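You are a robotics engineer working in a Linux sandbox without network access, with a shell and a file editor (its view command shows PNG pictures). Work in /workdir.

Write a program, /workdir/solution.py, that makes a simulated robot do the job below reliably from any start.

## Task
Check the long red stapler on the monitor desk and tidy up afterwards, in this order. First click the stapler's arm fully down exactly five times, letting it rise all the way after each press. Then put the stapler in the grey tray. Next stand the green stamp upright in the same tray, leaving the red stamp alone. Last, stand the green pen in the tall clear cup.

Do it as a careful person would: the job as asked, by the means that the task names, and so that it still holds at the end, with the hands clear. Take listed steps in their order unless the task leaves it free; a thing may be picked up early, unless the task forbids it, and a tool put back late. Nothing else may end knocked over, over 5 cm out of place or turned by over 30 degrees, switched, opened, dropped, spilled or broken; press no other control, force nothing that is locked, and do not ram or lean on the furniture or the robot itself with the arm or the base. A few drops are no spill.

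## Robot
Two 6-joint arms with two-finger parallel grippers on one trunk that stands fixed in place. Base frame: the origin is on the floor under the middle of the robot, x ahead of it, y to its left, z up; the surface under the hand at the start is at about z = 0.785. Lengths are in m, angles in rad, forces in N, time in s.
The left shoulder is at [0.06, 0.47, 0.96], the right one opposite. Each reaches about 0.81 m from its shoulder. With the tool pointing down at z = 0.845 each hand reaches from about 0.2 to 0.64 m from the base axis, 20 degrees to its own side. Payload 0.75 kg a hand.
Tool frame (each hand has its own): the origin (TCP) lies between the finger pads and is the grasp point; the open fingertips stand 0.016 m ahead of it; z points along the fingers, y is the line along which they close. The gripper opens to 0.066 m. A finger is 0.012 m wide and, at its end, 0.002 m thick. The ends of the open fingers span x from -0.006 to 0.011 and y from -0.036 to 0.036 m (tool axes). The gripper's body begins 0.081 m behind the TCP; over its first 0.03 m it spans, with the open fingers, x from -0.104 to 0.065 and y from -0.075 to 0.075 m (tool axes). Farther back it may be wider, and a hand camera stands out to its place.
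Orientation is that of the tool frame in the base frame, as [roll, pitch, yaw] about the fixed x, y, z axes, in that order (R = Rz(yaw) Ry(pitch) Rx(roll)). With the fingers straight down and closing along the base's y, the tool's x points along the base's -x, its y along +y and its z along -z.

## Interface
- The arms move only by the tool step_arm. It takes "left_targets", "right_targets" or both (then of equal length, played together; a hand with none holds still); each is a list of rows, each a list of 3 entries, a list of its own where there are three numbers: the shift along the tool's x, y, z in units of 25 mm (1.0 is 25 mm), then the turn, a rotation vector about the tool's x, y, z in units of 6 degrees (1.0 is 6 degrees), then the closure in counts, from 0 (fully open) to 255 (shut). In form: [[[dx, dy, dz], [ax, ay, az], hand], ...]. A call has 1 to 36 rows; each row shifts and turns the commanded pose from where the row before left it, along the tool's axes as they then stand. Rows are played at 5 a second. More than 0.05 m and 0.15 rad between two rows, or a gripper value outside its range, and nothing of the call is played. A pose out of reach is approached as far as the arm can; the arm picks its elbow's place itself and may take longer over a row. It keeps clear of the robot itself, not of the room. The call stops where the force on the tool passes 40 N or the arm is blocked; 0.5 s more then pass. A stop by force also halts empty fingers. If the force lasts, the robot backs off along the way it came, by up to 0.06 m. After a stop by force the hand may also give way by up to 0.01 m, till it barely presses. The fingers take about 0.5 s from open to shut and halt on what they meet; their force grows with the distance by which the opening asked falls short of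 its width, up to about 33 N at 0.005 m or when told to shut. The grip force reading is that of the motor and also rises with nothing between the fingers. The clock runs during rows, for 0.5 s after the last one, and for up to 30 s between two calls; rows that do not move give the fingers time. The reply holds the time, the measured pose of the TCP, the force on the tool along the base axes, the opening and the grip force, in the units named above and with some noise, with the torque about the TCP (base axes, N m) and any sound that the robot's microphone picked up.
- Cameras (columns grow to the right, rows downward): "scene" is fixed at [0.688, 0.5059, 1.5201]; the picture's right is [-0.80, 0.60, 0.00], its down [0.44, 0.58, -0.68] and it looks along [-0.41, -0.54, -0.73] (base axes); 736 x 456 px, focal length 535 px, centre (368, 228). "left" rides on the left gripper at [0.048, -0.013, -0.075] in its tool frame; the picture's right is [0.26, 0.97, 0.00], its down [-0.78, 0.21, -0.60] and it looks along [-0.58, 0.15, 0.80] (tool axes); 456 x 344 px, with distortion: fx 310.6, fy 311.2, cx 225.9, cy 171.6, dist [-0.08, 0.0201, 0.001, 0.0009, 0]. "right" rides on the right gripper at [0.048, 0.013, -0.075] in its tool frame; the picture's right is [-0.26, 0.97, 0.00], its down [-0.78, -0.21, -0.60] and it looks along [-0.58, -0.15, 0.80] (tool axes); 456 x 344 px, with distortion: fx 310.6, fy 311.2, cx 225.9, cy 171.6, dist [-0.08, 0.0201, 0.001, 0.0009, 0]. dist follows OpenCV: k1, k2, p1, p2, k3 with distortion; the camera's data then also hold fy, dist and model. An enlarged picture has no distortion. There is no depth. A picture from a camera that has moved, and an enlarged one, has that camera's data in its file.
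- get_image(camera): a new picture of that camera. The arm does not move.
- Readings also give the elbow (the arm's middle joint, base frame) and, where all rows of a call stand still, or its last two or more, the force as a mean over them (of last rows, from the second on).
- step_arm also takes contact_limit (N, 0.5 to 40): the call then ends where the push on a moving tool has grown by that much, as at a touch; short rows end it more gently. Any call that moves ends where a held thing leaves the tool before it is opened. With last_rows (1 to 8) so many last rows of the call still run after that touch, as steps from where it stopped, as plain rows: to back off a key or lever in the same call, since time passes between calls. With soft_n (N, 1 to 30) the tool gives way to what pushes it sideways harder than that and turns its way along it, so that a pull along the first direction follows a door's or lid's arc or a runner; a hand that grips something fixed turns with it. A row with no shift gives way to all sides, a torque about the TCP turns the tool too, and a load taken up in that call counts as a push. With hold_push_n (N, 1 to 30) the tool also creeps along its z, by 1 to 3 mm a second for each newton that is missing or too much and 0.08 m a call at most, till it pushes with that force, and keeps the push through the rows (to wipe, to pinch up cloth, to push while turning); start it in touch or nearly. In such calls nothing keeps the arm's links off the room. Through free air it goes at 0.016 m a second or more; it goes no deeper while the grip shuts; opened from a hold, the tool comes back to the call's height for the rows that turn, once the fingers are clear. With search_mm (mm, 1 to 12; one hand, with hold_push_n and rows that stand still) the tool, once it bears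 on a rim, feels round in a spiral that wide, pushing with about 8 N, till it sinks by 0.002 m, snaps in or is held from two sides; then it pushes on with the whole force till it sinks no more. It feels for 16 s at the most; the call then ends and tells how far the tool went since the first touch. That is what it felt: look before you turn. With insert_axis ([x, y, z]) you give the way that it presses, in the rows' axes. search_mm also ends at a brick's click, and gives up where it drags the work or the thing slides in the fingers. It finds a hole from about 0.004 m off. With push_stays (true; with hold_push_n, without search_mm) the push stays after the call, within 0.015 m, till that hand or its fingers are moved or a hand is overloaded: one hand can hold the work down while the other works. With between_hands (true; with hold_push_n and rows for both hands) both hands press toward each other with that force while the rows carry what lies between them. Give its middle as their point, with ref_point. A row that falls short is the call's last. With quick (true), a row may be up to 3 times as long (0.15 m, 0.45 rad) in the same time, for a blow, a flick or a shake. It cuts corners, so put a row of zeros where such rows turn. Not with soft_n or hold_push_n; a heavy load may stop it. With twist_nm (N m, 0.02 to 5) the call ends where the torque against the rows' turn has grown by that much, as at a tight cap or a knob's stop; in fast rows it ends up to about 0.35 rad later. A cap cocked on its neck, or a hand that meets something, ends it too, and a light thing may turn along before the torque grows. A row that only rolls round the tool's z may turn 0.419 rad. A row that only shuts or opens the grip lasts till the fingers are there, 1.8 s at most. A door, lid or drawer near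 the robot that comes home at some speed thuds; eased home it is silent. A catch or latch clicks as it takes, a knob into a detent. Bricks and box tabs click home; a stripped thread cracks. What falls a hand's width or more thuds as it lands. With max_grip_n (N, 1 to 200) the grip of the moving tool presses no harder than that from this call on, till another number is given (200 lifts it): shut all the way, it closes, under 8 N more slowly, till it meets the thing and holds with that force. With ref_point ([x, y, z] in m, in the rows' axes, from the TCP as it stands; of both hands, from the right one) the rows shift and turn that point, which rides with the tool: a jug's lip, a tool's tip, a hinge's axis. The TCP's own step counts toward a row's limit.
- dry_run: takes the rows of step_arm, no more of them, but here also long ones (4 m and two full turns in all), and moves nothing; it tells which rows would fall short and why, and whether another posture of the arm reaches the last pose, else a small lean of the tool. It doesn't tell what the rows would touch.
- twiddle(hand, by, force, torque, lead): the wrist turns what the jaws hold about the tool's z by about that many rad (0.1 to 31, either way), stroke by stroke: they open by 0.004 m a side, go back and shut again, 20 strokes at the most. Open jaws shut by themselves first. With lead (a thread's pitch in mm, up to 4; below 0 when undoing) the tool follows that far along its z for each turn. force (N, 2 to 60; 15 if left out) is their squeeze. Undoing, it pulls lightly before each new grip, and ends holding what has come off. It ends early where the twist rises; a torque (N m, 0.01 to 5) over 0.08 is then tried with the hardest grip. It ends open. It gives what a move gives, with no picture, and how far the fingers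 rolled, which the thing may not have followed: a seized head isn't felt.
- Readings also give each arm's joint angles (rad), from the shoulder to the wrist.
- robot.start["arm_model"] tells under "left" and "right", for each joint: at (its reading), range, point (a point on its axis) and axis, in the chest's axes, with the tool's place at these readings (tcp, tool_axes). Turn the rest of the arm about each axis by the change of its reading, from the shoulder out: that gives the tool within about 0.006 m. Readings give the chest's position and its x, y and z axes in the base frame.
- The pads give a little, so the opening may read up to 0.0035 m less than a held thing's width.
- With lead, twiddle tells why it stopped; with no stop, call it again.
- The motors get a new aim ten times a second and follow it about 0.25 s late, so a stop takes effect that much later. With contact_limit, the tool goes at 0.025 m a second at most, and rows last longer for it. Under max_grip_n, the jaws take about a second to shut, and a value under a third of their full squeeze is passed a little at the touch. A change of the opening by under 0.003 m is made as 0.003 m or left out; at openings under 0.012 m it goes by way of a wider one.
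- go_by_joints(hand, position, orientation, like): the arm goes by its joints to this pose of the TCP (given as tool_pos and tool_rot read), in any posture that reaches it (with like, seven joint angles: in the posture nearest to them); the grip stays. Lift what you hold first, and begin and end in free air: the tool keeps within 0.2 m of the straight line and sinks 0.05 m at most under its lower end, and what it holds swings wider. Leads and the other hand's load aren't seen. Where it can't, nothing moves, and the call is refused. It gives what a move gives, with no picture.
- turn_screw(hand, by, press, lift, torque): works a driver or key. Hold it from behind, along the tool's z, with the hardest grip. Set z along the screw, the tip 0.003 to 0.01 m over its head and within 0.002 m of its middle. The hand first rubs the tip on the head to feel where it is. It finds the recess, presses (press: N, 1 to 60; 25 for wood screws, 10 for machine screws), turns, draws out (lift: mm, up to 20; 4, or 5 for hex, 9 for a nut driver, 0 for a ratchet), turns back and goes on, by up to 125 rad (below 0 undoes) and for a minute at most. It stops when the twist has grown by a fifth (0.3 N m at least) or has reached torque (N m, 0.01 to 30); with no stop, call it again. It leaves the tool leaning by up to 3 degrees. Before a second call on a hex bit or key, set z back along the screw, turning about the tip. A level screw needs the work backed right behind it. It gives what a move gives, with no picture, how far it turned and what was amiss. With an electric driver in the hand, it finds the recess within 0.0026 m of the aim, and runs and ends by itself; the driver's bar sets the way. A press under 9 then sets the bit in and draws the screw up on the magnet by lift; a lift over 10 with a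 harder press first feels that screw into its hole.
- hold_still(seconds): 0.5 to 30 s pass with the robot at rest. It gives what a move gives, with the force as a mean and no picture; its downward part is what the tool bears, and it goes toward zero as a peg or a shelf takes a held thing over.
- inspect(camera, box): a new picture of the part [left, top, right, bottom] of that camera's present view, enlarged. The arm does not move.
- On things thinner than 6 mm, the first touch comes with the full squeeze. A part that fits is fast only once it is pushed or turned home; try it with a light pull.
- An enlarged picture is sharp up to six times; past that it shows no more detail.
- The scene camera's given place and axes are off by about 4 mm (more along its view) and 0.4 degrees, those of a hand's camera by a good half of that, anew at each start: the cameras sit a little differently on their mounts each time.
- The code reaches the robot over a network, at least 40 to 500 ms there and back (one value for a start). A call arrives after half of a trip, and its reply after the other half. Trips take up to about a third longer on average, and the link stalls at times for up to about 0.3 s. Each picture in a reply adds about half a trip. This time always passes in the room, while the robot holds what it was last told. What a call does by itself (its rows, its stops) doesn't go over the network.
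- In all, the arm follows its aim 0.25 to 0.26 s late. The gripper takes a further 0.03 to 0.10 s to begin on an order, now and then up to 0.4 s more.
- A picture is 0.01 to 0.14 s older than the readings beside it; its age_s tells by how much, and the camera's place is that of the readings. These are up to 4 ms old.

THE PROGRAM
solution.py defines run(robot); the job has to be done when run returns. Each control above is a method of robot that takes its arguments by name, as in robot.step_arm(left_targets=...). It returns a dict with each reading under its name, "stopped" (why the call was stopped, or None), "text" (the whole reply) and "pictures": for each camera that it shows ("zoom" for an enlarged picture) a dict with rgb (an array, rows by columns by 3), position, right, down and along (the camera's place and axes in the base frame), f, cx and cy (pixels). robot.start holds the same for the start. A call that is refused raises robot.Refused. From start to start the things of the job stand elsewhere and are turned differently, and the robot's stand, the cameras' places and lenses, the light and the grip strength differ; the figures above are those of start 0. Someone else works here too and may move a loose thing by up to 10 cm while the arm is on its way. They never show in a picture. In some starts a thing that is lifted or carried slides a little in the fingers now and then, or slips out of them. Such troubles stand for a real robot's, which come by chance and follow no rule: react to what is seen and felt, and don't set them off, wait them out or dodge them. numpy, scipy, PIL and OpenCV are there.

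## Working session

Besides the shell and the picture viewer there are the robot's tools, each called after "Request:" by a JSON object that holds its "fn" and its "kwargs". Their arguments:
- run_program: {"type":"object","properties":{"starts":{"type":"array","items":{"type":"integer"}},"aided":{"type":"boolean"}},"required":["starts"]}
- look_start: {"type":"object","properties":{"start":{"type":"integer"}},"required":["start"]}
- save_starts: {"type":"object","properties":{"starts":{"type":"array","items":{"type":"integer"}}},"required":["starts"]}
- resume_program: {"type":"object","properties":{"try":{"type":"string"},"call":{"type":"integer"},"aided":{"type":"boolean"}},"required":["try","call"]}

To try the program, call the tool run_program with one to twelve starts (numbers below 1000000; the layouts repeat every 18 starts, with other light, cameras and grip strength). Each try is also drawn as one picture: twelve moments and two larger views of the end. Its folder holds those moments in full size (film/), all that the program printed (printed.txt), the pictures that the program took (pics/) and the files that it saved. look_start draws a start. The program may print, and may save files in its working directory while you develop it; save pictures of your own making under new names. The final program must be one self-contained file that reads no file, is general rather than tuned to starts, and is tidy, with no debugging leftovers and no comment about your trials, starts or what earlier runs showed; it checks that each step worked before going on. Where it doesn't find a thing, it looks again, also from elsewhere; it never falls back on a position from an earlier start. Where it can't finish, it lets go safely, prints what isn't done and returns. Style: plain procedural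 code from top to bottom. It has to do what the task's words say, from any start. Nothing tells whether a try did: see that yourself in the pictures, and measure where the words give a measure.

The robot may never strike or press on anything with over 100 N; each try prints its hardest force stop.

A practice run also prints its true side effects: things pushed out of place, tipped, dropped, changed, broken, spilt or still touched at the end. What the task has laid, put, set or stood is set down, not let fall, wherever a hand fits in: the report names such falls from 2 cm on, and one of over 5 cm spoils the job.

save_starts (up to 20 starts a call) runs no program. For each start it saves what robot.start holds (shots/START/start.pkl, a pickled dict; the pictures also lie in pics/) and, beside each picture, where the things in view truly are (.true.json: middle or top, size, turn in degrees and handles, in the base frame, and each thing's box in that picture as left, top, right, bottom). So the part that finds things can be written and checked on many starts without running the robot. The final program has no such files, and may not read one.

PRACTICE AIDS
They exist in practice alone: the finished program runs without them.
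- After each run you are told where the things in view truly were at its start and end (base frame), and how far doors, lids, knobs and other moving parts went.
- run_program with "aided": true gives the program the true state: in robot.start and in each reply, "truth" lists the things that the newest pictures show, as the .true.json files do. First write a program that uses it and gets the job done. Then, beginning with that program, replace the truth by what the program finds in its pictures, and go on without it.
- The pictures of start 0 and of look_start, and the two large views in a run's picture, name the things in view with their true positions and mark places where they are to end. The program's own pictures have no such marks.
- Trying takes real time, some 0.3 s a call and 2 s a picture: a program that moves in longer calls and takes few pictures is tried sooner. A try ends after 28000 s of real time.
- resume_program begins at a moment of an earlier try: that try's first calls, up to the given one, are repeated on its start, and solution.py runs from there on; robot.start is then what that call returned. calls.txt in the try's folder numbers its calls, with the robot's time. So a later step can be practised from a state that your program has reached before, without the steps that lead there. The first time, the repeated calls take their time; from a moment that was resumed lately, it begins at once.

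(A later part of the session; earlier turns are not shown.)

```bash
cd /workdir && cat src/1_geometry.py src/2_vision.py
```

```text
"""Click the stapler five times, put it and the green stamp in the tray, stand the pen in the cup.

Simple solids are fitted to the outlines in the pictures. One Kalman filter holds the poses of the
things together with the errors of the cameras and of the arms' joints, so every look also
calibrates the robot. Grasps and routes are chosen by search, and each step is checked by sight or
by the readings before the next one begins.
"""
import itertools

import cv2
import numpy as np
from scipy.spatial import ConvexHull
from scipy.spatial.transform import Rotation

MM = 0.001
DEG = np.pi / 180
DESK = 0.785
UP = np.array([0.0, 0.0, 1.0])


# ---------------------------------------------------------------- geometry

def pose_of(position=(0, 0, 0), x=0.0, y=0.0, z=0.0):
    """A 4 x 4 pose from a position and turns about the fixed x, y and z axes."""
    pose = np.eye(4)
    pose[:3, :3] = Rotation.from_euler("xyz", [x, y, z]).as_matrix()
    pose[:3, 3] = position
    return pose


def placed(pose, points):
    """Points given in the axes of one or many poses, in the outer axes."""
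    return points @ np.swapaxes(pose[..., :3, :3], -1, -2) + pose[..., None, :3, 3]


def shifted(pose, shift):
    moved = np.array(pose)
    moved[..., :3, 3] += shift
    return moved


def nudged(pose, twist):
    """A pose shifted and turned about its own origin, along the outer axes."""
    moved = shifted(pose, twist[:3])
    moved[:3, :3] = Rotation.from_rotvec(twist[3:]).as_matrix() @ pose[:3, :3]
    return moved


def twist_between(a, b):
    turn = Rotation.from_matrix(b[:3, :3] @ a[:3, :3].T).as_rotvec()
    return np.r_[b[:3, 3] - a[:3, 3], turn]


def length(vectors):
    return np.linalg.norm(vectors, axis=-1)


def gap_to(corners, points):
    """How far points lie outside a box; negative inside it."""
    low, high = corners.min(0), corners.max(0)
    beyond = np.abs(points - (low + high) / 2) - (high - low) / 2
    return length(np.maximum(beyond, 0)) + np.minimum(beyond.max(-1), 0)


def block(x, y, z, far_x=None, far_y=None):
    """The corners of a box given in mm, which may taper to another rectangle at its second z."""
    ends = zip(z, (x, far_x or x), (y, far_y or y))
    return np.array([(a, b, c) for c, xs, ys in ends for a in xs for b in ys]) * MM


def walls(x, y, thickness, height):
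    """The four walls of an open box with these half sizes, in mm."""
    return ([block((-x, x), (side * y, side * (y - thickness)), (0, height)) for side in (1, -1)]
            + [block((side * x, side * (x - thickness)), (-y, y), (0, height)) for side in (1, -1)])


def skin(corners, spacing):
    """Points spread over the faces of a block."""
    counts = [int(length(corners[7] - corners[7 - k]) / spacing) + 2 for k in (4, 2, 1)]
    grid = np.array(list(itertools.product(*[np.linspace(0, 1, n) for n in counts])))
    grid = grid[((grid == 0) | (grid == 1)).any(1)]
    ends = np.array(list(itertools.product((0, 1), repeat=3)))
    return np.where(ends, grid[:, None], 1 - grid[:, None]).prod(2) @ corners


def rounded(balls, both_ends=False):
    """The hull of balls (x, y, z, radius in mm), mirrored in y and, if asked, in x."""
    balls = np.array(balls) * MM
    balls = np.r_[balls, balls * [1, -1, 1, 1]]
    if both_ends:
        balls = np.r_[balls, balls * [-1, 1, 1, 1]]
    height = np.linspace(-0.99, 0.99, 120)
    angle, radius = 2.39996 * np.arange(120), np.sqrt(1 - height ** 2)
    sphere = np.c_[radius * np.cos(angle), radius * np.sin(angle), height]
    points = (balls[:, None, :3] + balls[:, None, 3:] * sphere).reshape(-1, 3)
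    return points[ConvexHull(points).vertices]


def turned(*rings):
    """The hull of rings (height, radius in mm) around the z axis."""
    angles = np.arange(32) * np.pi / 16
    return np.array([(r * np.cos(a), r * np.sin(a), z) for z, r in rings for a in angles]) * MM


# ---------------------------------------------------------------- the things and the room

# Each thing is a list of convex parts, named by their look; the first part identifies it.
# The stapler's nose and the pen's tip point along +x.
STAMP_HANDLE = rounded([[15.8, 3.9, 61.7, 8], [15.8, 3.9, 37.5, 8]], True)
STAMP_FOOT = rounded([[23.9, 11, 2.8, 3], [23.9, 11, 26.5, 3]], True)
PARTS = {
    "stapler": [("red", rounded([[-62.8, 7.5, 34.5, 9.7], [-21.1, 10.4, 44.8, 7.7],
                                 [16.8, 8.4, 48.8, 10.1], [45.1, 8.8, 50.3, 8.7],
                                 [58.4, 6.8, 50.6, 9.2], [60.8, 2.3, 49.7, 8.1]])),
                ("dark", rounded([[69.5, 9, 5, 5.3], [64.2, 13.7, 4.5, 5.3]], True))],
    "green stamp": [("green", STAMP_HANDLE), ("dark", STAMP_FOOT)],
    "red stamp": [("red", STAMP_HANDLE), ("dark", STAMP_FOOT)],
    "pen": [("green", turned((-62, 3), (-58, 4.8), (19, 4.8))[:, ::-1]),
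            ("dark", turned((20, 5), (53, 4.6))[:, ::-1])],
    "tray": [("slate", block((-100, 100), (-80, 80), (0, 22)))],
    "cup": [("clear", turned((0, 16), (85, 19.5)))],
}
PEN_SEAM = turned((14, 6), (23, 6))[:, ::-1]    # where the green fades into the dark grip
FINGER_END = np.array([[-1, 0, 16], [8.8, 0, 16], [-3.5, 2, 16], [8.6, 2, 16],
                       [-16.7, 4, -30], [20.7, 10.4, -30], [17.8, 21.7, -30]]) * MM
PAD = np.array([3, 0, 10]) * MM

# Blocks to keep clear of. Floors count as lying 3 mm lower, since fingertips may touch them.
STAMP_BLOCKS = [block((-27, 27), (-14, 14), (0, 30)), block((-24, 24), (-12, 12), (30, 70))]
BLOCKS = {
    "stapler": [block((-75, 0), (-19, 19), (0, 55)), block((0, 75), (-19, 19), (0, 60))],
    "green stamp": STAMP_BLOCKS,
    "red stamp": STAMP_BLOCKS,
    "pen": [block((-71, 71), (-5, 5), (-5, 5))],
    "tray": walls(100, 80, 6, 22) + [block((-100, 100), (-80, 80), (-10, 0))],
    "cup": walls(19, 19, 3, 85),
}
DESK_TOP = block((100, 1200), (-1200, 1200), (600, 782))
PLATFORM = block((-250, 180), (-620, 620), (750, 834))
TRAY_FLOOR, CUP_FLOOR = 3 * MM, 4 * MM
TRAY_INSIDE = np.array([0.094, 0.074])


# ---------------------------------------------------------------- the arms

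SIDE = {"left": 1, "right": -1}
OTHER = {"left": "right", "right": "left"}
UPPER_ARM, FOREARM, HAND, CRANK = 0.3058, 0.3, 0.1997, 0.196
OPEN = 0.066
# Joint ranges that stay off the stops, the stretched elbow and the straight wrist.
LOWEST = np.array([-2.0, -1.5, 0.48, -2.6, 0.22, -2.95])
HIGHEST = np.array([2.0, 1.17, 2.75, 2.6, 2.13, 2.95])
STRETCHED = 0.88    # with the elbow straighter than this, friction begins to read as a large force
FINGER = [block((-4, 9), (0, 3), (16, -30), (-19, 23), (2, 23)),
          block((-19, 23), (2, 23), (-30, -45), (-27, 30), (0, 33)),
          block((-27, 30), (0, 33), (-45, -81))]
PALM = [block((-28, 32), (-77, 77), (-79, -112)), block((-106, -50), (-24, 24), (-80, -130)),
        block((36, 66), (-24, 24), (-74, -100)), block((-32, 32), (-32, 32), (-112, -235))]
LINK = block((-34, 34), (-34, 34), (-30, 320))


def shoulder(hand):
    return np.array([0.06, 0.47 * SIDE[hand], 0.96])


def link_poses(hand, joints):
    """The poses of upper arm, forearm and tool for one or many sets of six joint angles."""
    q = np.atleast_2d(joints)
    upper = Rotation.from_euler("ZY", np.c_[q[:, 0], q[:, 1] + CRANK])
    fore = Rotation.from_euler("ZY", np.c_[q[:, 0], q[:, 1] + q[:, 2]])
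    tool = fore * Rotation.from_euler("ZYZ", q[:, 3:])
    poses = np.tile(np.eye(4), (3, len(q), 1, 1))
    poses[:, :, :3, :3] = [turn.as_matrix() for turn in (upper, fore, tool)]
    poses[0, :, :3, 3] = shoulder(hand)
    poses[1, :, :3, 3] = poses[0, :, :3, 3] + UPPER_ARM * poses[0, :, :3, 2]
    poses[2, :, :3, 3] = poses[1, :, :3, 3] + FOREARM * poses[1, :, :3, 2] + HAND * poses[2, :, :3, 2]
    return poses if np.ndim(joints) > 1 else poses[:, 0]


def solve_joints(hand, tools):
    """The joint angles for one or many tool poses; the elbow comes out straight where too far."""
    poses = tools.reshape(-1, 4, 4)
    wrist = poses[:, :3, 3] - HAND * poses[:, :3, 2] - shoulder(hand)
    waist = np.arctan2(wrist[:, 1], wrist[:, 0])
    cosine = (length(wrist) ** 2 - UPPER_ARM ** 2 - FOREARM ** 2) / (2 * UPPER_ARM * FOREARM)
    bend = np.arccos(np.clip(cosine, -1, 1))
    lean = np.arctan2(length(wrist[:, :2]), wrist[:, 2]) - np.arctan2(
        FOREARM * np.sin(bend), UPPER_ARM + FOREARM * np.cos(bend))
    fore = Rotation.from_euler("ZY", np.c_[waist, lean + bend]).as_matrix()
    rest = np.swapaxes(fore, 1, 2) @ poses[:, :3, :3]
    joints = np.c_[waist, lean - CRANK, bend + CRANK, np.arctan2(rest[:, 1, 2], rest[:, 0, 2]),
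                   np.arccos(np.clip(rest[:, 2, 2], -1, 1)), np.arctan2(rest[:, 2, 1], -rest[:, 2, 0])]
    return joints.reshape(tools.shape[:-2] + (6,))


def both_fingers(points, width):
    return [(points + [0, width / 2, 0]) * [1, side, 1] for side in (1, -1)]


def hand_blocks(width):
    return [corners for part in FINGER for corners in both_fingers(part, width)] + PALM


# ---------------------------------------------------------------- what the program knows

# The filter's entries with their first uncertainties. The things' own entries are set when found.
CAMERA_DOUBT = {"mount": [2 * MM] * 3 + [0.2 * DEG] * 3, "base": [3 * MM, 3 * MM, 1.5 * MM],
                "zeros": np.array([0.9, 0.35, 0.5, 2.8, 1.6, 2.3]) * DEG,
                "play": np.array([0.08, 0.1, 0.15, 0.2, 0.3, 0.2]) * DEG}
DOUBT = {"scene": [3.5 * MM] * 3 + [0.3 * DEG] * 3,
         **{(hand, key): doubt for hand in SIDE for key, doubt in CAMERA_DOUBT.items()},
         **{name: [1.0] * 6 for name in PARTS}}
SLOT = {key: slice(end - len(DOUBT[key]), end)
        for key, end in zip(DOUBT, np.cumsum([len(doubt) for doubt in DOUBT.values()]))}
RESTING = np.array([15 * MM, 15 * MM, 0.3 * MM, 0.15 * DEG, 0.15 * DEG, 6 * DEG])
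IN_HAND = np.array([4 * MM, 1 * MM, 4 * MM, 2 * DEG, 6 * DEG, 3 * DEG])
ASKEW = np.array([12 * MM] * 3 + [12 * DEG] * 3)

now = {}      # the robot, its last reply, the filter's mean and covariance
where = {}    # the poses of the things that have been found
arms = {}     # for each hand: commanded pose, opening, friction lags and what it holds


def read_tool(hand):
    reply = now["reply"]
    return pose_of(reply[hand + "_tool_pos"], *reply[hand + "_tool_rot"])


def joint_error(hand, mean=None):
    mean = now["mean"] if mean is None else mean
    return mean[SLOT[hand, "zeros"]] + mean[SLOT[hand, "play"]]


def true_joints(hand):
    return solve_joints(hand, read_tool(hand)) + joint_error(hand)


def true_links(hand, joints):
    return shifted(link_poses(hand, joints), now["mean"][SLOT[hand, "base"]])


def true_tool(hand):
    return true_links(hand, true_joints(hand))[2]


def joints_for(hand, tools):
    return solve_joints(hand, shifted(tools, -now["mean"][SLOT[hand, "base"]]))


def opening(hand):
    return now["reply"][hand + "_gripper_width"]


def holder(name):
    return next((hand for hand in SIDE if arms[hand]["holds"] == name), None)


def arm_blocks(hand):
    """An arm as it stands, as (pose, corners) pairs."""
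    upper, fore, tool = true_links(hand, true_joints(hand))
    return [(upper, LINK), (fore, LINK)] + [(tool, corners) for corners in hand_blocks(opening(hand))]


def believe(name, pose, doubt, frame=None):
    """Take a thing to be at this pose, forgetting where it was; the doubt may be about another frame."""
    slot, spread = SLOT[name], np.diag(doubt)
    if frame is not None:
        spread = np.kron(np.eye(2), frame[:3, :3]) @ spread
        spread[:3] += np.cross(spread[3:], pose[:3, 3] - frame[:3, 3], axis=0)
    where[name] = pose
    now["cov"][slot, :] = now["cov"][:, slot] = 0
    now["cov"][slot, slot] = spread @ spread.T


def loosen(key, doubt):
    now["cov"][SLOT[key], SLOT[key]] += np.diag(np.square(doubt))


def within(name, points):
    """Points in a thing's own axes."""
    return placed(np.linalg.inv(where[name]), np.atleast_2d(points))


def middle(name):
    return placed(where[name], PARTS[name][0][1]).mean(0)


def upright(name):
    """Whether a thing's own z axis points roughly up."""
    return where[name][2, 2] > 0.7


def floor_under(name, point):
    in_tray = name != "tray" and "tray" in where and (np.abs(within("tray", point)[0, :2]) < TRAY_INSIDE).all()
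    return DESK + TRAY_FLOOR * in_tray


# ---------------------------------------------------------------- pictures

PICTURE_SIZE = {"scene": (736, 456), "left": (456, 344), "right": (456, 344)}
SAMPLES = 64
BARE = {"pen": 0.8}    # the share of the outline that clip and button leave free


def look_maps(rgb):
    """How red, green, slate grey, dark or dimmed each pixel is, balanced on the white desk."""
    image = rgb.astype(np.float32) + 1
    grey = image.mean(2)
    pale = (np.ptp(image, axis=2) < 0.35 * grey) & (image.max(2) < 245)
    pale = pale if pale.sum() > 100 else grey > 0
    white = np.median(image[pale & (grey >= np.percentile(grey[pale], 65))], axis=0)
    red, green, blue = cv2.split(cv2.GaussianBlur(image / white, (0, 0), 0.7))
    light = (red + green + blue) / 3
    return {"red": np.maximum(red - np.maximum(green, blue), 0) / 0.5,
            "green": np.maximum(green - np.maximum(red, blue), 0) / 0.2,
            "slate": cv2.GaussianBlur(np.clip((blue - red) / (light + 0.1), -0.05, 0.2), (0, 0), 1) / 0.15,
            "dark": -np.sqrt(np.minimum(light, 1.2)) / 0.45,
            "clear": -np.log(light) / 0.2, "light": light}


def view_of(camera, picture):
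    """A picture with its camera's data and a mask of what the arms hide."""
    pose = pose_of(picture["position"])
    axes = np.c_[picture["right"], picture["down"], picture["along"]]
    pose[:3, :3] = Rotation.from_matrix(axes).as_matrix()
    view = {"camera": camera, "given": pose, "f": picture["f"], "rgb": picture["rgb"],
            "centre": np.array([picture["cx"], picture["cy"]]), "maps": look_maps(picture["rgb"])}
    if camera in SIDE:
        view["joints"] = solve_joints(camera, read_tool(camera))
        view["mount"] = np.linalg.inv(read_tool(camera)) @ pose
    eye = camera_pose(view, now["mean"])
    blocks = [pair for hand in SIDE for pair in arm_blocks(hand)[slice(2, 8) if hand == camera else slice(None)]]
    hidden = np.zeros(view["rgb"].shape[:2], np.uint8)
    for base, corners in blocks:
        pixels, depth = project(view, eye, placed(base, skin(corners, 0.02)))
        if (depth > 0.004).sum() > 2:
            hull = cv2.convexHull(np.clip(pixels[depth > 0.004], -3e4, 3e4).astype(np.int32))
            cv2.fillConvexPoly(hidden, hull, 1)
    view["hidden"] = cv2.dilate(hidden, np.ones((5, 5)))
    return view


def take_view(camera, point=None, span=0.2):
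    """A new picture: the whole view, or a part some `span` high around a point, if that is in view."""
    size = np.array(PICTURE_SIZE[camera])
    box = np.r_[0, 0, size]
    if point is not None:
        whole = now["whole"][camera]
        if camera in SIDE:
            whole = dict(whole, joints=solve_joints(camera, read_tool(camera)))
        pixels, depth = project(whole, camera_pose(whole, now["mean"]), point[None])
< truncated lines 352-435 >
...6] - profile[:, 6:]) * ~(blocked[:, :-6] | blocked[:, 6:])
    steps = 2 * steps if look == "clear" else steps
    ways, rows = offsets[3:-3], np.arange(len(steps))
    best = np.argmax(np.minimum(steps, 0.6) * (1 - 0.5 * (ways / (reach + 1)) ** 2) + 0.05 * steps, 1)
    peak = np.maximum(steps - 0.5 * steps[rows, best, None], 0) * (np.abs(ways - ways[best, None]) <= 2)
    miss = (peak * ways).sum(1) / (peak.sum(1) + 1e-9) + 0.4
    visible = ~blocked[:, np.abs(offsets) <= 3].any(1)
    if look in ("dark", "clear"):
        visible &= sample(view["maps"]["light"], pixels)[:, offsets > 0].max(1) > 0.42
    return miss, visible & (steps[rows, best] > 0.15), visible


def outlines(view, eye, poses):
    """The parts in view, nearest first, each with a mask of what lies in front of it."""
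    cover = view["hidden"].copy()
    order = sorted(poses, key=lambda name: length(poses[name][:3, 3] - eye[:3, 3]) + (name == "tray"))
    for name in order:
        seam = outline(view, eye, placed(poses[name], PEN_SEAM)) if name == "pen" else None
        if seam:
            cv2.fillConvexPoly(cover, seam["polygon"], 1)
        # Seen nearly end-on, the pen's barrel shows dark rather than green.
        sight = poses[name][:3, 3] - eye[:3, 3]
        end_on = name == "pen" and abs(sight @ poses[name][:3, 0]) > 0.8 * length(sight)
        for index, (look, points) in enumerate(PARTS[name]):
            line = outline(view, eye, placed(poses[name], points))
            if line is not None:
                yield name, index, "dark" if end_on else look, line, cover
                if look != "clear":
                    cv2.fillConvexPoly(cover, line["polygon"], 1)


def grid_of(radius, count):
    steps = np.linspace(-radius, radius, count)
    return np.stack(np.meshgrid(steps, steps), -1).reshape(-1, 2)


# ---------------------------------------------------------------- fitting

def robust_step(rows, misses, spreads, weights, prior, offset):
    """A least-squares step that discounts outliers; also gives its information matrix."""
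    step = np.zeros(len(prior))
    for _ in range(5):
        weight = weights / (spreads ** 2 + (misses - rows @ step) ** 2)
        information = prior + rows.T @ (rows * weight[:, None])
        step = np.linalg.solve(information, rows.T @ (weight * misses) - prior @ offset)
    return step, information


def fit(view, names):
    """Fit the filter to the named things' outlines, without keeping the result.

    Gives the change of the filter, its information matrix, and for each thing how much of its
    outline could be seen and how much of that was met.
    """
    prior = information = np.linalg.inv(now["cov"])
    change = np.zeros(len(prior))
    slopes = camera_slopes(view, now["mean"])
    for sweep in range(8):
        poses = {name: nudged(pose, change[SLOT[name]]) for name, pose in where.items()}
        eye = camera_pose(view, now["mean"] + change)
        found, grades = [], {name: {"seen": 0, "met": 0, "hits": 0, "misses": 0} for name in names}
        for name, index, look, line, cover in outlines(view, eye, poses):
            if name not in names:
                continue
            pull, spots, scale = line["pull"], line["spots"], line["scale"]
            rows = -np.c_[pull, np.cross(spots - eye[:3, 3], pull)] @ slopes
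            rows[:, SLOT[name]] = np.c_[pull, np.cross(spots - poses[name][:3, 3], pull)]
            doubt = min(np.sqrt(((rows @ now["cov"]) * rows).sum(1).max()), 0.02 * scale, 25)
            tolerance = max(1.3, (2.0 if name == "tray" else 1.2) * MM * scale)
            reach = max(2.5 * doubt * 0.55 ** sweep, 2 * tolerance)
            miss, shows, visible = find_edges(view, look, line, round(reach), cover)
            if sweep == 0 and reach > 8:
                shifts = grid_of(reach, 25)
                score = contrast(view, look, line, shifts, reach / 12 + 1, cover).mean(1)
                miss = line["normals"] @ shifts[np.argmax(score - 0.1 * (length(shifts) / reach) ** 2)]
                shows, reach = np.full(SAMPLES, index == 0 and score.max() > 0.25), reach / 2
            weight = np.full(SAMPLES, 0.08 if name == "tray" or index else 0.2)
            found.append((rows[shows], miss[shows], np.full(shows.sum(), reach / 4), weight[shows]))
            stands_out = contrast(view, look, line, np.zeros((1, 2)), tolerance + 0.7, cover)[0] > 0.25
            met = (shows & stands_out & (np.abs(miss) < tolerance)).mean()
            grades[name]["hits"] += met
            grades[name]["misses"] += visible.mean() - met
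            if index == 0 and visible.any():
                grades[name].update(seen=visible.mean(), met=met / visible.mean() / BARE.get(name, 1))
            elif visible.mean() > 0.4:
                # A second part that is plainly there, or plainly not, weighs in with the first.
                grade, share = grades[name], met / visible.mean()
                agrees = share > 0.7 if grade["met"] > 0.6 else share < 0.12
                grade["seen"] += 0.3 * (agrees and grade["seen"] > 0)
                grade["met"] /= 1 + (share < 0.12)
        if found:
            step, information = robust_step(*map(np.concatenate, zip(*found)), prior, change)
            change = change + step
    return change, information, grades


def verdict(name, grade):
    """True where a thing is seen in its place, False where it is seen not to be, else None."""
    if grade["seen"] < (0.5 if name == "cup" else 0.25 if grade["met"] > 0.9 else 0.4):
        return None
    return True if grade["met"] >= 0.65 else False if grade["met"] < 0.45 else None


def measure(view):
    """Update the filter with the things that fit a picture; gives each thing's grade."""
    for name in where:
        loosen(name, RESTING * [0.015, 0.015, 0, 0, 0, 0.02])
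    names, grades = list(where), {}
    while names:
        change, information, latest = fit(view, names)
        grades.update(latest)
        wrong = [name for name in names if grades[name]["seen"] > 0 and grades[name]["met"] < 0.6]
        if not wrong:
            now["cov"] = np.linalg.inv(information)
            for name in where:
                where[name] = nudged(where[name], change[SLOT[name]])
            now["mean"][:SLOT["stapler"].start] += change[:SLOT["stapler"].start]
            break
        names.remove(min(wrong, key=lambda name: grades[name]["met"]))
    return grades


def pinched(name, grip):
    """Whether a thing at this place in the hand would still lie between the pads."""
    pad = placed(np.linalg.inv(grip), PAD[None])
    return min(gap_to(corners, pad)[0] for corners in BLOCKS[name]) < 6 * MM


def likely_slides(name, views):
    """Grips into which a held thing may have slid and turned, those that stand out most first."""
    hand = holder(name)
    slides = itertools.product(range(-24, 25, 8), range(-8, 25, 8), range(-80, 81, 8))
    grips = [pose_of(PAD + [x * MM, 0, z * MM], y=turn * DEG) @ shifted(arms[hand]["grip"], -PAD)
             for x, z, turn in slides]
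    grips = np.array([grip for grip in grips if pinched(name, grip)])
    scores = np.zeros(len(grips))
    for view in views:
        eye = camera_pose(view, now["mean"])
        for index, pose in enumerate(true_tool(hand) @ grips):
            for _, _, look, line, cover in outlines(view, eye, {name: pose}):
                scores[index] += contrast(view, look, line, np.zeros((1, 2)), 4 * MM * line["scale"], cover).mean()
    return grips[np.argsort(-scores)]


def fit_grip(name, grip, views):
    """Refine a grip on the pictures.

    Gives it with how well it is met in those that show enough of the thing, and a score for all.
    """
    hand = holder(name)
    for _ in range(2):
        believe(name, true_tool(hand) @ grip, IN_HAND, true_tool(hand))
        grades = [measure(view)[name] for view in views]
        start, grip = grip, np.linalg.inv(true_tool(hand)) @ where[name]
        if length(twist_between(start, grip)[3:]) < 4 * DEG:
            break
    if not pinched(name, grip):
        return grip, [0], -1
    met = [grade["met"] for grade in grades if grade["seen"] >= 0.25]
    return grip, met or [0], sum(grade["hits"] - grade["misses"] / 4 for grade in grades)


def measure_grip(name, views):
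    """Find how a held thing sits between the fingers; the old grip is kept unless a picture shows better."""
    hand = holder(name)
    grip, met, score = fit_grip(name, arms[hand]["grip"], views)
    if min(met) < 0.6:
        score += 0.15
        for start in likely_slides(name, views)[:8]:
            other, other_met, other_score = fit_grip(name, start, views)
            if max(other_met) > 0.8 and other_score > score:
                grip, met, score = other, other_met, other_score
    if max(met) >= 0.6:
        arms[hand]["grip"] = grip
    believe(name, true_tool(hand) @ arms[hand]["grip"], IN_HAND, true_tool(hand))


def measure_fingers(view):
    """Find how the hand's camera sits on its mount from the open fingers in its picture."""
    hand, slot = view["camera"], SLOT[view["camera"], "mount"]
    prior, mount = np.diag(1 / np.square(CAMERA_DOUBT["mount"])), np.zeros(6)
    nothing = np.zeros_like(view["hidden"])
    for reach in (30, 20, 12, 8, 5, 3, 3):
        eye, found = nudged(view["mount"], mount), []
        for finger in both_fingers(FINGER_END, OPEN):
            line = outline(view, eye, finger)
            miss, shows, _ = find_edges(view, "dark", line, reach, nothing)
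            shows &= line["spots"][:, 2] > -0.012
            rows = -np.c_[line["pull"], np.cross(line["spots"] - eye[:3, 3], line["pull"])]
            found.append((rows[shows], miss[shows], np.full(shows.sum(), reach / 3), np.full(shows.sum(), 0.2)))
        rows, misses, spreads, weights = map(np.concatenate, zip(*found))
        step, information = robust_step(rows, misses, spreads, weights, prior, mount)
        mount += step
    if (np.abs(misses) < 1.2).sum() >= max(24, 0.8 * len(misses)):
        now["mean"][slot] = mount
        now["cov"][slot, slot] = np.linalg.inv(information) + 0.04 * np.linalg.inv(prior)


# ---------------------------------------------------------------- searching a picture

def resting_poses(name, fallen):
    """How a thing can lie at the desk's origin: as usual and, if asked, fallen over."""
    poses = [pose_of([0, 0, 5 * MM * (name == "pen")])]
    if fallen and name == "stapler":
        poses += [pose_of([0, side * 0.03, 0.019], x=side * 90 * DEG) for side in (1, -1)]
    if fallen and name == "green stamp":
        poses += [pose_of([0.035, 0, 0.014], x=90 * DEG, z=-90 * DEG), pose_of([0.035, 0, 0.027], y=-90 * DEG)]
    return poses


def poses_in_cup():
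    """How the pen can stand in the cup, leaning on its rim."""
    foot = where["cup"] @ pose_of([0, 0, CUP_FLOOR])
    return [foot @ pose_of(y=11 * DEG, z=turn * DEG) @ pose_of([0, 0, 0.071], y=end * DEG)
            for end in (90, -90) for turn in range(0, 360, 90)]


def candidates(view, name, fallen=False):
    """Poses anywhere on the desk at which a thing stands out in a picture, best first."""
    eye = camera_pose(view, now["mean"])
    cover = view["hidden"].copy()
    for other, _, _, line, _ in outlines(view, eye, where):
        if other not in (name, "tray", "cup") or (other, name) == ("tray", "cup"):
            cv2.fillConvexPoly(cover, line["polygon"], 1)
    look, points = PARTS[name][0]
    turns = {"cup": [0], "tray": range(0, 180, 6)}.get(name, range(0, 360, 10))
    offsets = grid_of(0.025, {"cup": 21, "tray": 9}.get(name, 13))
    least = {"dark": -1.8, "clear": -9}.get(look, 0.3)
    marked = ((view["maps"][look] > least) & (cover == 0)).astype(np.uint8)
    distance = cv2.distanceTransform(1 - marked, cv2.DIST_L2, 3)
    cells = itertools.product(np.arange(0.18, 0.76, 0.05), np.arange(-0.4, 0.45, 0.05))
    found = []
    for cell, rest in itertools.product(cells, resting_poses(name, fallen)):
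        centre = placed(pose_of([*cell, DESK]) @ rest, points).mean(0)
        pixels, depth = project(view, eye, centre + np.c_[np.r_[[[0, 0]], offsets], np.zeros(len(offsets) + 1)])
        scale = view["f"] / depth[0]
        if depth[0] < 0.05 or sample(distance, pixels[None, 1:], 1e6).min() > 0.012 * scale:
            continue
        for turn in turns:
            pose = pose_of([*cell, DESK], z=turn * DEG) @ rest
            score = np.zeros(len(offsets))
            for index, (part_look, part) in enumerate(PARTS[name]):
                line = outline(view, eye, placed(pose, part))
                if line is None or (index and score.max() < 0.25):
                    break
                gap = max(1.5, (5 if name == "tray" else 3) * MM * scale)
                score += contrast(view, part_look, line, pixels[1:] - pixels[0], gap, cover).mean(1) / (1 + index)
            if score.max() > 0.2:
                pose = shifted(pose, np.r_[offsets[score.argmax()], 0])
                found.append((score.max(), shifted(pose, UP * (floor_under(name, pose[:3, 3]) - DESK))))
    distinct = []
    for _, pose in sorted(found, key=lambda pair: -pair[0])[:300]:
        apart = [twist_between(pose, other) for other in distinct]
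        if all(length(twist[:3]) > 0.025 or length(twist[3:]) > 35 * DEG for twist in apart):
            distinct.append(pose)
    return distinct[:6]


def adopt(name, poses, doubt, view):
    """Fit a thing from each of these poses and keep the best fit, if the picture bears it out."""
    before, cov, tried = where.get(name), now["cov"].copy(), []
    for pose in poses:
        believe(name, pose, doubt)
        change, _, grades = fit(view, [name])
        tried.append((grades[name], nudged(pose, change[SLOT[name]])))
    grade, pose = max(tried, key=lambda pair: pair[0]["hits"] - pair[0]["misses"])
    if grade["seen"] >= 0.4 and verdict(name, grade):
        believe(name, pose, doubt)
        if verdict(name, measure(view)[name]):
            return True
    else:
        now["cov"] = cov
    del where[name]
    if before is not None:
        where[name] = before
    return False


def close_view(camera, name, pose):
    points = np.concatenate([placed(pose, corners) for corners in BLOCKS[name]])
    return take_view(camera, points.mean(0), length(np.ptp(points, axis=0)) + 0.06)


def search(view, name, fallen=False):
    """Look for a thing all over a picture, and check the likely places in enlarged pictures."""
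    poses = poses_in_cup() if fallen and name == "pen" and "cup" in where else candidates(view, name, fallen)
    for _ in range(2):
        near = [pose for pose in poses if length(pose[:3, 3] - poses[0][:3, 3]) < 0.06]
        poses = [pose for pose in poses if length(pose[:3, 3] - poses[0][:3, 3]) >= 0.06]
        close = close_view(view["camera"], name, near[0]) if near else None
        if close and any(adopt(name, near, doubt, close) for doubt in [RESTING, ASKEW][:1 + fallen]):
            return True
    return False
```

```bash
cd /workdir && cat src/3_motion.py; sed -n 55,145p src/2_vision.py
```

```text
# ---------------------------------------------------------------- clearance

def obstacles(hand, skip):
    things = [(where[name], corners) for name in where if name not in skip for corners in BLOCKS[name]]
    return things + arm_blocks(OTHER[hand]) + [(np.eye(4), corners) for corners in now["furniture"]]


def room(hand, joints, width, load=None, grip=None, skip=None):
    """For each posture and obstacle: how much room the arm and its load have beyond their margins."""
    upper, fore, tool = true_links(hand, joints)
    parts = [(tool, skin(corners, 3 * margin), margin)
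             for part, margin in zip(FINGER, (3 * MM, 6 * MM, 8 * MM)) for corners in both_fingers(part, width)]
    parts += [(tool, skin(corners, 0.025), 12 * MM) for corners in PALM]
    parts += [(link, skin(LINK, 0.04), 20 * MM) for link in (upper, fore)]
    if load:
        parts += [(tool @ grip, skin(corners, 0.014), 2 * MM) for corners in BLOCKS[load]]
    points = np.concatenate([placed(poses, spots) for poses, spots, _ in parts], 1)
    margins = np.concatenate([np.full(len(spots), margin) for _, spots, margin in parts])
    gaps = [(gap_to(corners, (points - pose[:3, 3]) @ pose[:3, :3]) - margins).min(1)
            for pose, corners in obstacles(hand, (load, skip))]
    palm = np.concatenate([skin(corners, 0.025) for corners in PALM[:3]])
    return np.transpose(gaps + [gap_to(LINK, placed(np.linalg.inv(fore) @ tool, palm)).min(1) - 10 * MM])


def strain(hand, joints):
    """How awkward postures are; infinite beyond the joints' ranges."""
    read = joints - joint_error(hand)
    spare = np.minimum(read - LOWEST, HIGHEST - read)
    awkward = np.exp(-np.maximum(spare, 0) / [0.1, 0.1, 0.25, 0.2, 0.2, 0.2]) @ [1, 1, 4, 1, 1, 1]
    awkward += 0.05 * (read[..., 3] ** 2 + read[..., 5] ** 2) + 50 * np.maximum(STRETCHED - 0.03 - read[..., 2], 0)
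    return np.where((spare >= 0).all(-1), awkward, np.inf)


def choose(hand, sweeps, costs, width, count=1, **load):
    """The cheapest sweeps of tool poses that are within reach and clear, as (cost, index) pairs.

    After repeated trouble the choice is varied, so as not to fail in the same way again.
    """
    joints = joints_for(hand, sweeps)
    jumps = np.abs(np.diff(joints, axis=1)).max((1, 2), initial=0) > 1
    costs = np.where(jumps, np.inf, costs + strain(hand, joints).max(1))
    costs += now["whim"] * now["dice"].random(len(costs))
    order, good = np.argsort(costs)[:min(np.isfinite(costs).sum(), 300)], []
    for first in range(0, len(order), 15):
        batch = order[first:first + 15]
        if len(good) >= count and costs[batch[0]] > sorted(good)[count - 1][0] - 0.3:
            break
        gaps = room(hand, joints[batch].reshape(-1, 6), width, **load).reshape(len(batch), sweeps.shape[1], -1)
        for index, gap in zip(batch, gaps.min(1)):
            if gap.min() >= 0:
                good.append((costs[index] + np.exp(-gap[gap > 0] / (6 * MM)).sum(), index))
    return sorted(good)[:count]


# ---------------------------------------------------------------- moving an arm

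# How far each joint trails its command, moving down its range and up it; refined after each move.
FIRST_LAGS = np.array([[-0.07, -1.1, -0.45, 0, -0.2, -0.15], [0.05, 0.55, 0.3, 0, 0.2, 0.15]]) * DEG
BRISK, GENTLE, SLOW = 1.0, 0.6, 0.25
LIFTS = (0, 0.025, 0.05, 0.09, 0.14, 0.2)


def joint_lag(hand):
    return solve_joints(hand, arms[hand]["aim"]) - solve_joints(hand, read_tool(hand))


def play(hand, aims):
    """Command these tool poses row by row; raises where the arm is stopped or loses its load."""
    arm, rows = arms[hand], []
    closure = round(255 * (1 - arm["width"] / OPEN))
    for aim in aims:
        twist = twist_between(arm["aim"], aim)
        count = int(max(length(twist[:3]) / 0.045, length(twist[3:]) / 0.14)) + 1
        for _ in range(count):
            shift, turn = twist.reshape(2, 3) @ arm["aim"][:3, :3] / count
            rows.append([(shift / 0.025).tolist(), (turn / (6 * DEG)).tolist(), closure])
            arm["aim"] = nudged(arm["aim"], twist / count)
    before = true_joints(hand)
    for first in range(0, len(rows), 36):
        now["reply"] = now["robot"].step_arm(**{hand + "_targets": rows[first:first + 36]})
        if now["reply"]["stopped"]:
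            arm["aim"] = read_tool(hand)
            break
    # The joints' play is only known near the posture in which it was seen.
    kept, slot = np.exp(-length(true_joints(hand) - before) / 0.5), SLOT[hand, "play"]
    now["mean"][slot] *= kept
    now["cov"][slot, :] *= kept
    now["cov"][:, slot] *= kept
    loosen((hand, "play"), CAMERA_DOUBT["play"] * np.sqrt(1 - kept ** 2))
    name = arm["holds"]
    if name and opening(hand) < 0.5 * arm["held width"]:
        arm["holds"] = None
        del where[name]
        raise RuntimeError(f"the {name} slipped out of the fingers")
    if name:
        believe(name, true_tool(hand) @ arm["grip"], IN_HAND, true_tool(hand))
    if now["reply"]["stopped"]:
        raise RuntimeError(f"the {hand} arm was stopped: {now['reply']['stopped']}")


def follow(hand, path, pace):
    """Move along a path of joint angles, easing in and out and leading each joint by its lag."""
    tools = link_poses(hand, path)[2]
    turns = Rotation.from_matrix(tools[1:, :3, :3] @ np.swapaxes(tools[:-1, :3, :3], 1, 2)).magnitude()
    steps = np.max([length(np.diff(tools[:, :3, 3], axis=0)) / 0.03, turns / 0.12,
                    np.abs(np.diff(path, axis=0)).max(1) / 0.12], axis=0)
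    marks = np.r_[0, np.cumsum(steps / pace + 1e-9)]
    bounds = np.linspace(0, marks[-1], int(marks[-1] / 22) + 2)
    lags = arms[hand]["lags"]
    for start, end in zip(bounds, bounds[1:]):
        share = np.linspace(0, 1, int(1.5 * (end - start)) + 3)[1:]
        times = start + (end - start) * share ** 2 * (3 - 2 * share)
        joints = np.transpose([np.interp(times, marks, column) for column in path.T])
        lag, commands = joint_lag(hand), []
        for last, target in zip(np.r_[[true_joints(hand)], joints], joints):
            lag = np.clip(lag + 25 * (target - last), *lags)
            commands.append(target - joint_error(hand) + lag)
        play(hand, link_poses(hand, np.array(commands + commands[-1:]))[2])
        lags[:] = np.where(lags == lag, joint_lag(hand), lags)
        lags[:] = np.sort(np.clip(lags, FIRST_LAGS - DEG, FIRST_LAGS + DEG), axis=0)


def straight(hand, first, last):
    """Joint angles that take the tool straight from one posture to another."""
    start, end = true_links(hand, np.array([first, last]))[2]
    twist = twist_between(start, end)
    count = int(max(length(twist[:3]) / 0.012, length(twist[3:]) / 0.06)) + 2
    return joints_for(hand, np.array([nudged(start, twist * share) for share in np.linspace(0, 1, count)]))


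def possible(path, first):
    """Whether a path is smooth and keeps to the joints' ranges, or at least to those it starts from."""
    within_range = (path > np.minimum(LOWEST, first) - 0.08) & (path < np.maximum(HIGHEST, first) + 0.08)
    return within_range.all() and np.abs(np.diff(path, axis=0)).max() < 0.35


def reach(hand, tool, pace=SLOW, tolerance=1 * MM):
    """Move the tool straight to a pose nearby, and correct what it falls short."""
    for _ in range(4):
        path = straight(hand, true_joints(hand), joints_for(hand, tool))
        if not possible(path, path[0]):
            raise RuntimeError(f"the {hand} hand can't reach that far")
        follow(hand, path, pace)
        miss = twist_between(true_tool(hand), tool)
        if length(miss[:3]) < tolerance and length(miss[3:]) < 12 * tolerance:
            break


def raised(hand, joints, lift):
    """A posture with the tool higher up, drawn toward the shoulder where need be; or None."""
    tool = true_links(hand, joints)[2]
    inward = (shoulder(hand) - tool[:3, 3]) * [1, 1, 0]
    for pull in (0, 0.5, 1):
        higher = joints_for(hand, shifted(tool, lift * (UP + pull * inward / length(inward))))
        if lift == 0 or (np.isfinite(strain(hand, higher)) and higher[2] > min(joints[2], STRETCHED) - 0.05):
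            return higher
    return None


def drawn_in(hand, joints, lift):
    """Two paths that bend a nearly straight arm: up from the shoulder, then down from the elbow.

    Turning against each other there, the two joints' friction would read as a force that stops the arm.
    """
    bend = STRETCHED + 0.12 - joints[2]
    swing = bend / 2 + 0.02 + lift / (UPPER_ARM + FOREARM)
    corners = np.tile(joints, (3, 1))
    corners[1:, 1:3] += [[-swing, -0.01], [0.01 - swing, bend]]
    tool, paths = true_links(hand, joints)[2], []
    for start, end in zip(corners, corners[1:]):
        tools = true_links(hand, np.linspace(start, end, 16))[2]
        tools[:, :3, 3] += HAND * (tool[:3, 2] - tools[:, :3, 2])
        tools[:, :3, :3] = tool[:3, :3]
        paths.append(np.clip(joints_for(hand, tools), np.minimum(LOWEST, joints), np.maximum(HIGHEST, joints)))
    return paths


def route(hand, first, last, margin, detours=0):
    """The lowest clear way between two postures, as paths up, across and down; or None.

    Where no plain way is clear, so many detours over random postures are tried.
    """
    body = {"width": opening(hand), "load": arms[hand]["holds"], "grip": arms[hand]["grip"]}
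    needed = np.minimum(room(hand, np.array([first, last]), **body).min(0) - 2 * MM, margin)

    def checked(*paths):
        fine = all(possible(path, first) and (room(hand, path, **body) >= needed).all() for path in paths)
        return list(paths) if fine else None

    def leg(a, b, by_joints=False):
        if a is None or b is None:
            return None
        path = np.linspace(a, b, int(np.abs(b - a).max() / 0.03) + 2) if by_joints else straight(hand, a, b)
        return checked(path) if path[:, 2].min() > min(a[2], b[2], STRETCHED) - 0.05 else None

    ups = {lift: checked(*drawn_in(hand, first, lift)) if first[2] < STRETCHED < last[2]
           else leg(first, raised(hand, first, lift)) for lift in LIFTS}
    downs = {lift: leg(raised(hand, last, lift), last) for lift in LIFTS}
    ways = [(up + down + 0.06 * by_joints, up, down, by_joints) for up in LIFTS for down in LIFTS
            for by_joints in (False, True) if ups[up] and downs[down]]
    for _, up, down, by_joints in sorted(ways):
        across = leg(ups[up][-1][-1], downs[down][0][0], by_joints)
        if across:
            return ups[up] + across + downs[down]
    for share in np.linspace(0, 1, detours):
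        up = ups[now["dice"].choice(LIFTS)] or [first[None]]
        down = downs[now["dice"].choice(LIFTS)] or [last[None]]
        a, b = up[-1][-1], down[0][0]
        via = a + (b - a) * now["dice"].random(6) + now["dice"].normal(0, 0.1 + 0.3 * share, 6)
        across = checked(np.linspace(a, via, 40), np.linspace(via, b, 40))
        if across:
            return up + across + down
    return None


def travel(hand, tool):
    """Move the tool to a pose, around whatever is in the way."""
    first, last = true_joints(hand), joints_for(hand, tool)
    if np.abs(last - first).max() < 0.02:
        return
    paths = route(hand, first, last, 15 * MM) or route(hand, first, last, 2 * MM, detours=150)
    if not paths:
        raise RuntimeError(f"the {hand} arm has no clear way")
    for path in paths:
        if np.ptp(path, axis=0).max() > 0.005:
            follow(hand, path, GENTLE if arms[hand]["holds"] else BRISK)


def set_fingers(hand, width, stages=1):
    """Open or shut the fingers to a width; in several stages this is gentler."""
    arm = arms[hand]
    if width != arm["width"]:
        for stage in np.linspace(min(opening(hand), OPEN), width, stages + 1)[1:]:
            arm["width"] = stage
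            play(hand, [arm["aim"]] * 2)
            whole = dict(whole, joints=solve_joints(camera, read_tool(camera)))
        pixels, depth = project(whole, camera_pose(whole, now["mean"]), point[None])
        half = size / 2 * np.clip(span * whole["f"] / max(depth[0], 0.02) / size[1], 1 / 6, 1)
        if (np.abs(pixels[0] - size / 2) > size / 2 + half / 4).any():
            return None
        centre = np.clip(pixels[0], half, size - half)
        box = np.r_[centre - half, centre + half]
    reply = now["robot"].inspect(camera=camera, box=[int(round(edge)) for edge in box])
    return view_of(camera, reply["pictures"]["zoom"])


def camera_pose(view, mean):
    camera = view["camera"]
    if camera == "scene":
        return nudged(view["given"], mean[SLOT["scene"]])
    tool = link_poses(camera, view["joints"] + joint_error(camera, mean))[2]
    return shifted(tool, mean[SLOT[camera, "base"]]) @ nudged(view["mount"], mean[SLOT[camera, "mount"]])


def camera_slopes(view, mean):
    """How the camera shifts and turns with each entry of the filter."""
    camera, pose = view["camera"], camera_pose(view, mean)
    slopes = np.zeros((6, len(mean)))
    for key in ["scene"] if camera == "scene" else [(camera, key) for key in CAMERA_DOUBT]:
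        for i in range(SLOT[key].start, SLOT[key].stop):
            slopes[:, i] = twist_between(pose, camera_pose(view, mean + 1e-5 * np.eye(len(mean))[i])) / 1e-5
    return slopes


def project(view, eye, points):
    local = (points - eye[:3, 3]) @ eye[:3, :3]
    return local[:, :2] / np.maximum(local[:, 2:], 1e-4) * view["f"] + view["centre"], local[:, 2]


def sample(image, pixels, outside=None):
    """An image read at a 2-D array of pixels; beyond its border it is `outside` or runs on."""
    pixels = np.clip(pixels, -3e4, 3e4).astype(np.float32)
    if outside is None:
        return cv2.remap(image, pixels, None, cv2.INTER_LINEAR, borderMode=cv2.BORDER_REPLICATE)
    return cv2.remap(image, pixels, None, cv2.INTER_NEAREST, borderValue=outside)


# ---------------------------------------------------------------- outlines

def outline(view, eye, points):
    """Samples along a convex part's outline, as dense at its ends as along its sides."""
    pixels, depth = project(view, eye, points)
    size = view["hidden"].shape[::-1]
    if depth.min() < 0.015 or (pixels.max(0) < 0).any() or (pixels.min(0) > size).any():
        return None
    first = cv2.convexHull(pixels.astype(np.float32), returnPoints=False)[:, 0]
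    second = np.roll(first, -1)
    run = pixels[second] - pixels[first]
    normals = np.c_[run[:, 1], -run[:, 0]] / length(run)[:, None]
    bend = np.arccos(np.clip((normals * np.roll(normals, 1, 0)).sum(1), -1, 1))
    lead = length(run) / (length(run) + np.roll(length(run), 1))
    share = length(run) / length(run).sum() + (bend * lead + np.roll(bend * (1 - lead), -1)) / (3 * np.pi)
    marks = np.interp((np.arange(SAMPLES) + 0.5) / SAMPLES, np.r_[0, np.cumsum(share)] / share.sum(),
                      np.arange(len(first) + 1))
    edge, part = marks.astype(int), (marks % 1)[:, None]
    spots = points[first[edge]] * (1 - part) + points[second[edge]] * part
    pixel, far = project(view, eye, spots)
    flat = np.c_[normals[edge], -(normals[edge] * (pixel - view["centre"])).sum(1) / view["f"]]
    return {"spots": spots, "pixels": pixel, "normals": normals[edge], "scale": view["f"] / far.mean(),
            "pull": view["f"] / far[:, None] * flat @ eye[:3, :3].T,
            "polygon": pixels[first].round().astype(np.int32)}


def contrast(view, look, line, shifts, gap, hidden):
    """Per shift in pixels and sample: how clearly the part shows inside its outline and not outside."""
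    pixels = line["pixels"] + shifts[:, None]
    inner, outer = pixels - gap * line["normals"], pixels + gap * line["normals"]
    step = sample(view["maps"][look], inner) - sample(view["maps"][look], outer)
    if look == "clear":
        step = np.where(step > 3, -0.4, step)
    usable = (sample(hidden, inner, 1) | sample(hidden, outer, 1)) == 0
    return np.clip(step / 0.4, -1, 1) * usable


def find_edges(view, look, line, reach, hidden):
    """Per sample: the way to the best edge along the normal, and whether it shows or could show."""
    offsets = np.arange(-reach - 1.5, reach + 1.51, 0.5)
    pixels = line["pixels"][:, None] + line["normals"][:, None] * offsets[:, None]
    blocked = sample(hidden, pixels, 1) > 0
    profile = sample(view["maps"][look], pixels)
    steps = (profile[:, :-6] - profile[:, 6:]) * ~(blocked[:, :-6] | blocked[:, 6:])
    steps = 2 * steps if look == "clear" else steps
    ways, rows = offsets[3:-3], np.arange(len(steps))
    best = np.argmax(np.minimum(steps, 0.6) * (1 - 0.5 * (ways / (reach + 1)) ** 2) + 0.05 * steps, 1)
    peak = np.maximum(steps - 0.5 * steps[rows, best, None], 0) * (np.abs(ways - ways[best, None]) <= 2)
    miss = (peak * ways).sum(1) / (peak.sum(1) + 1e-9) + 0.4
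```

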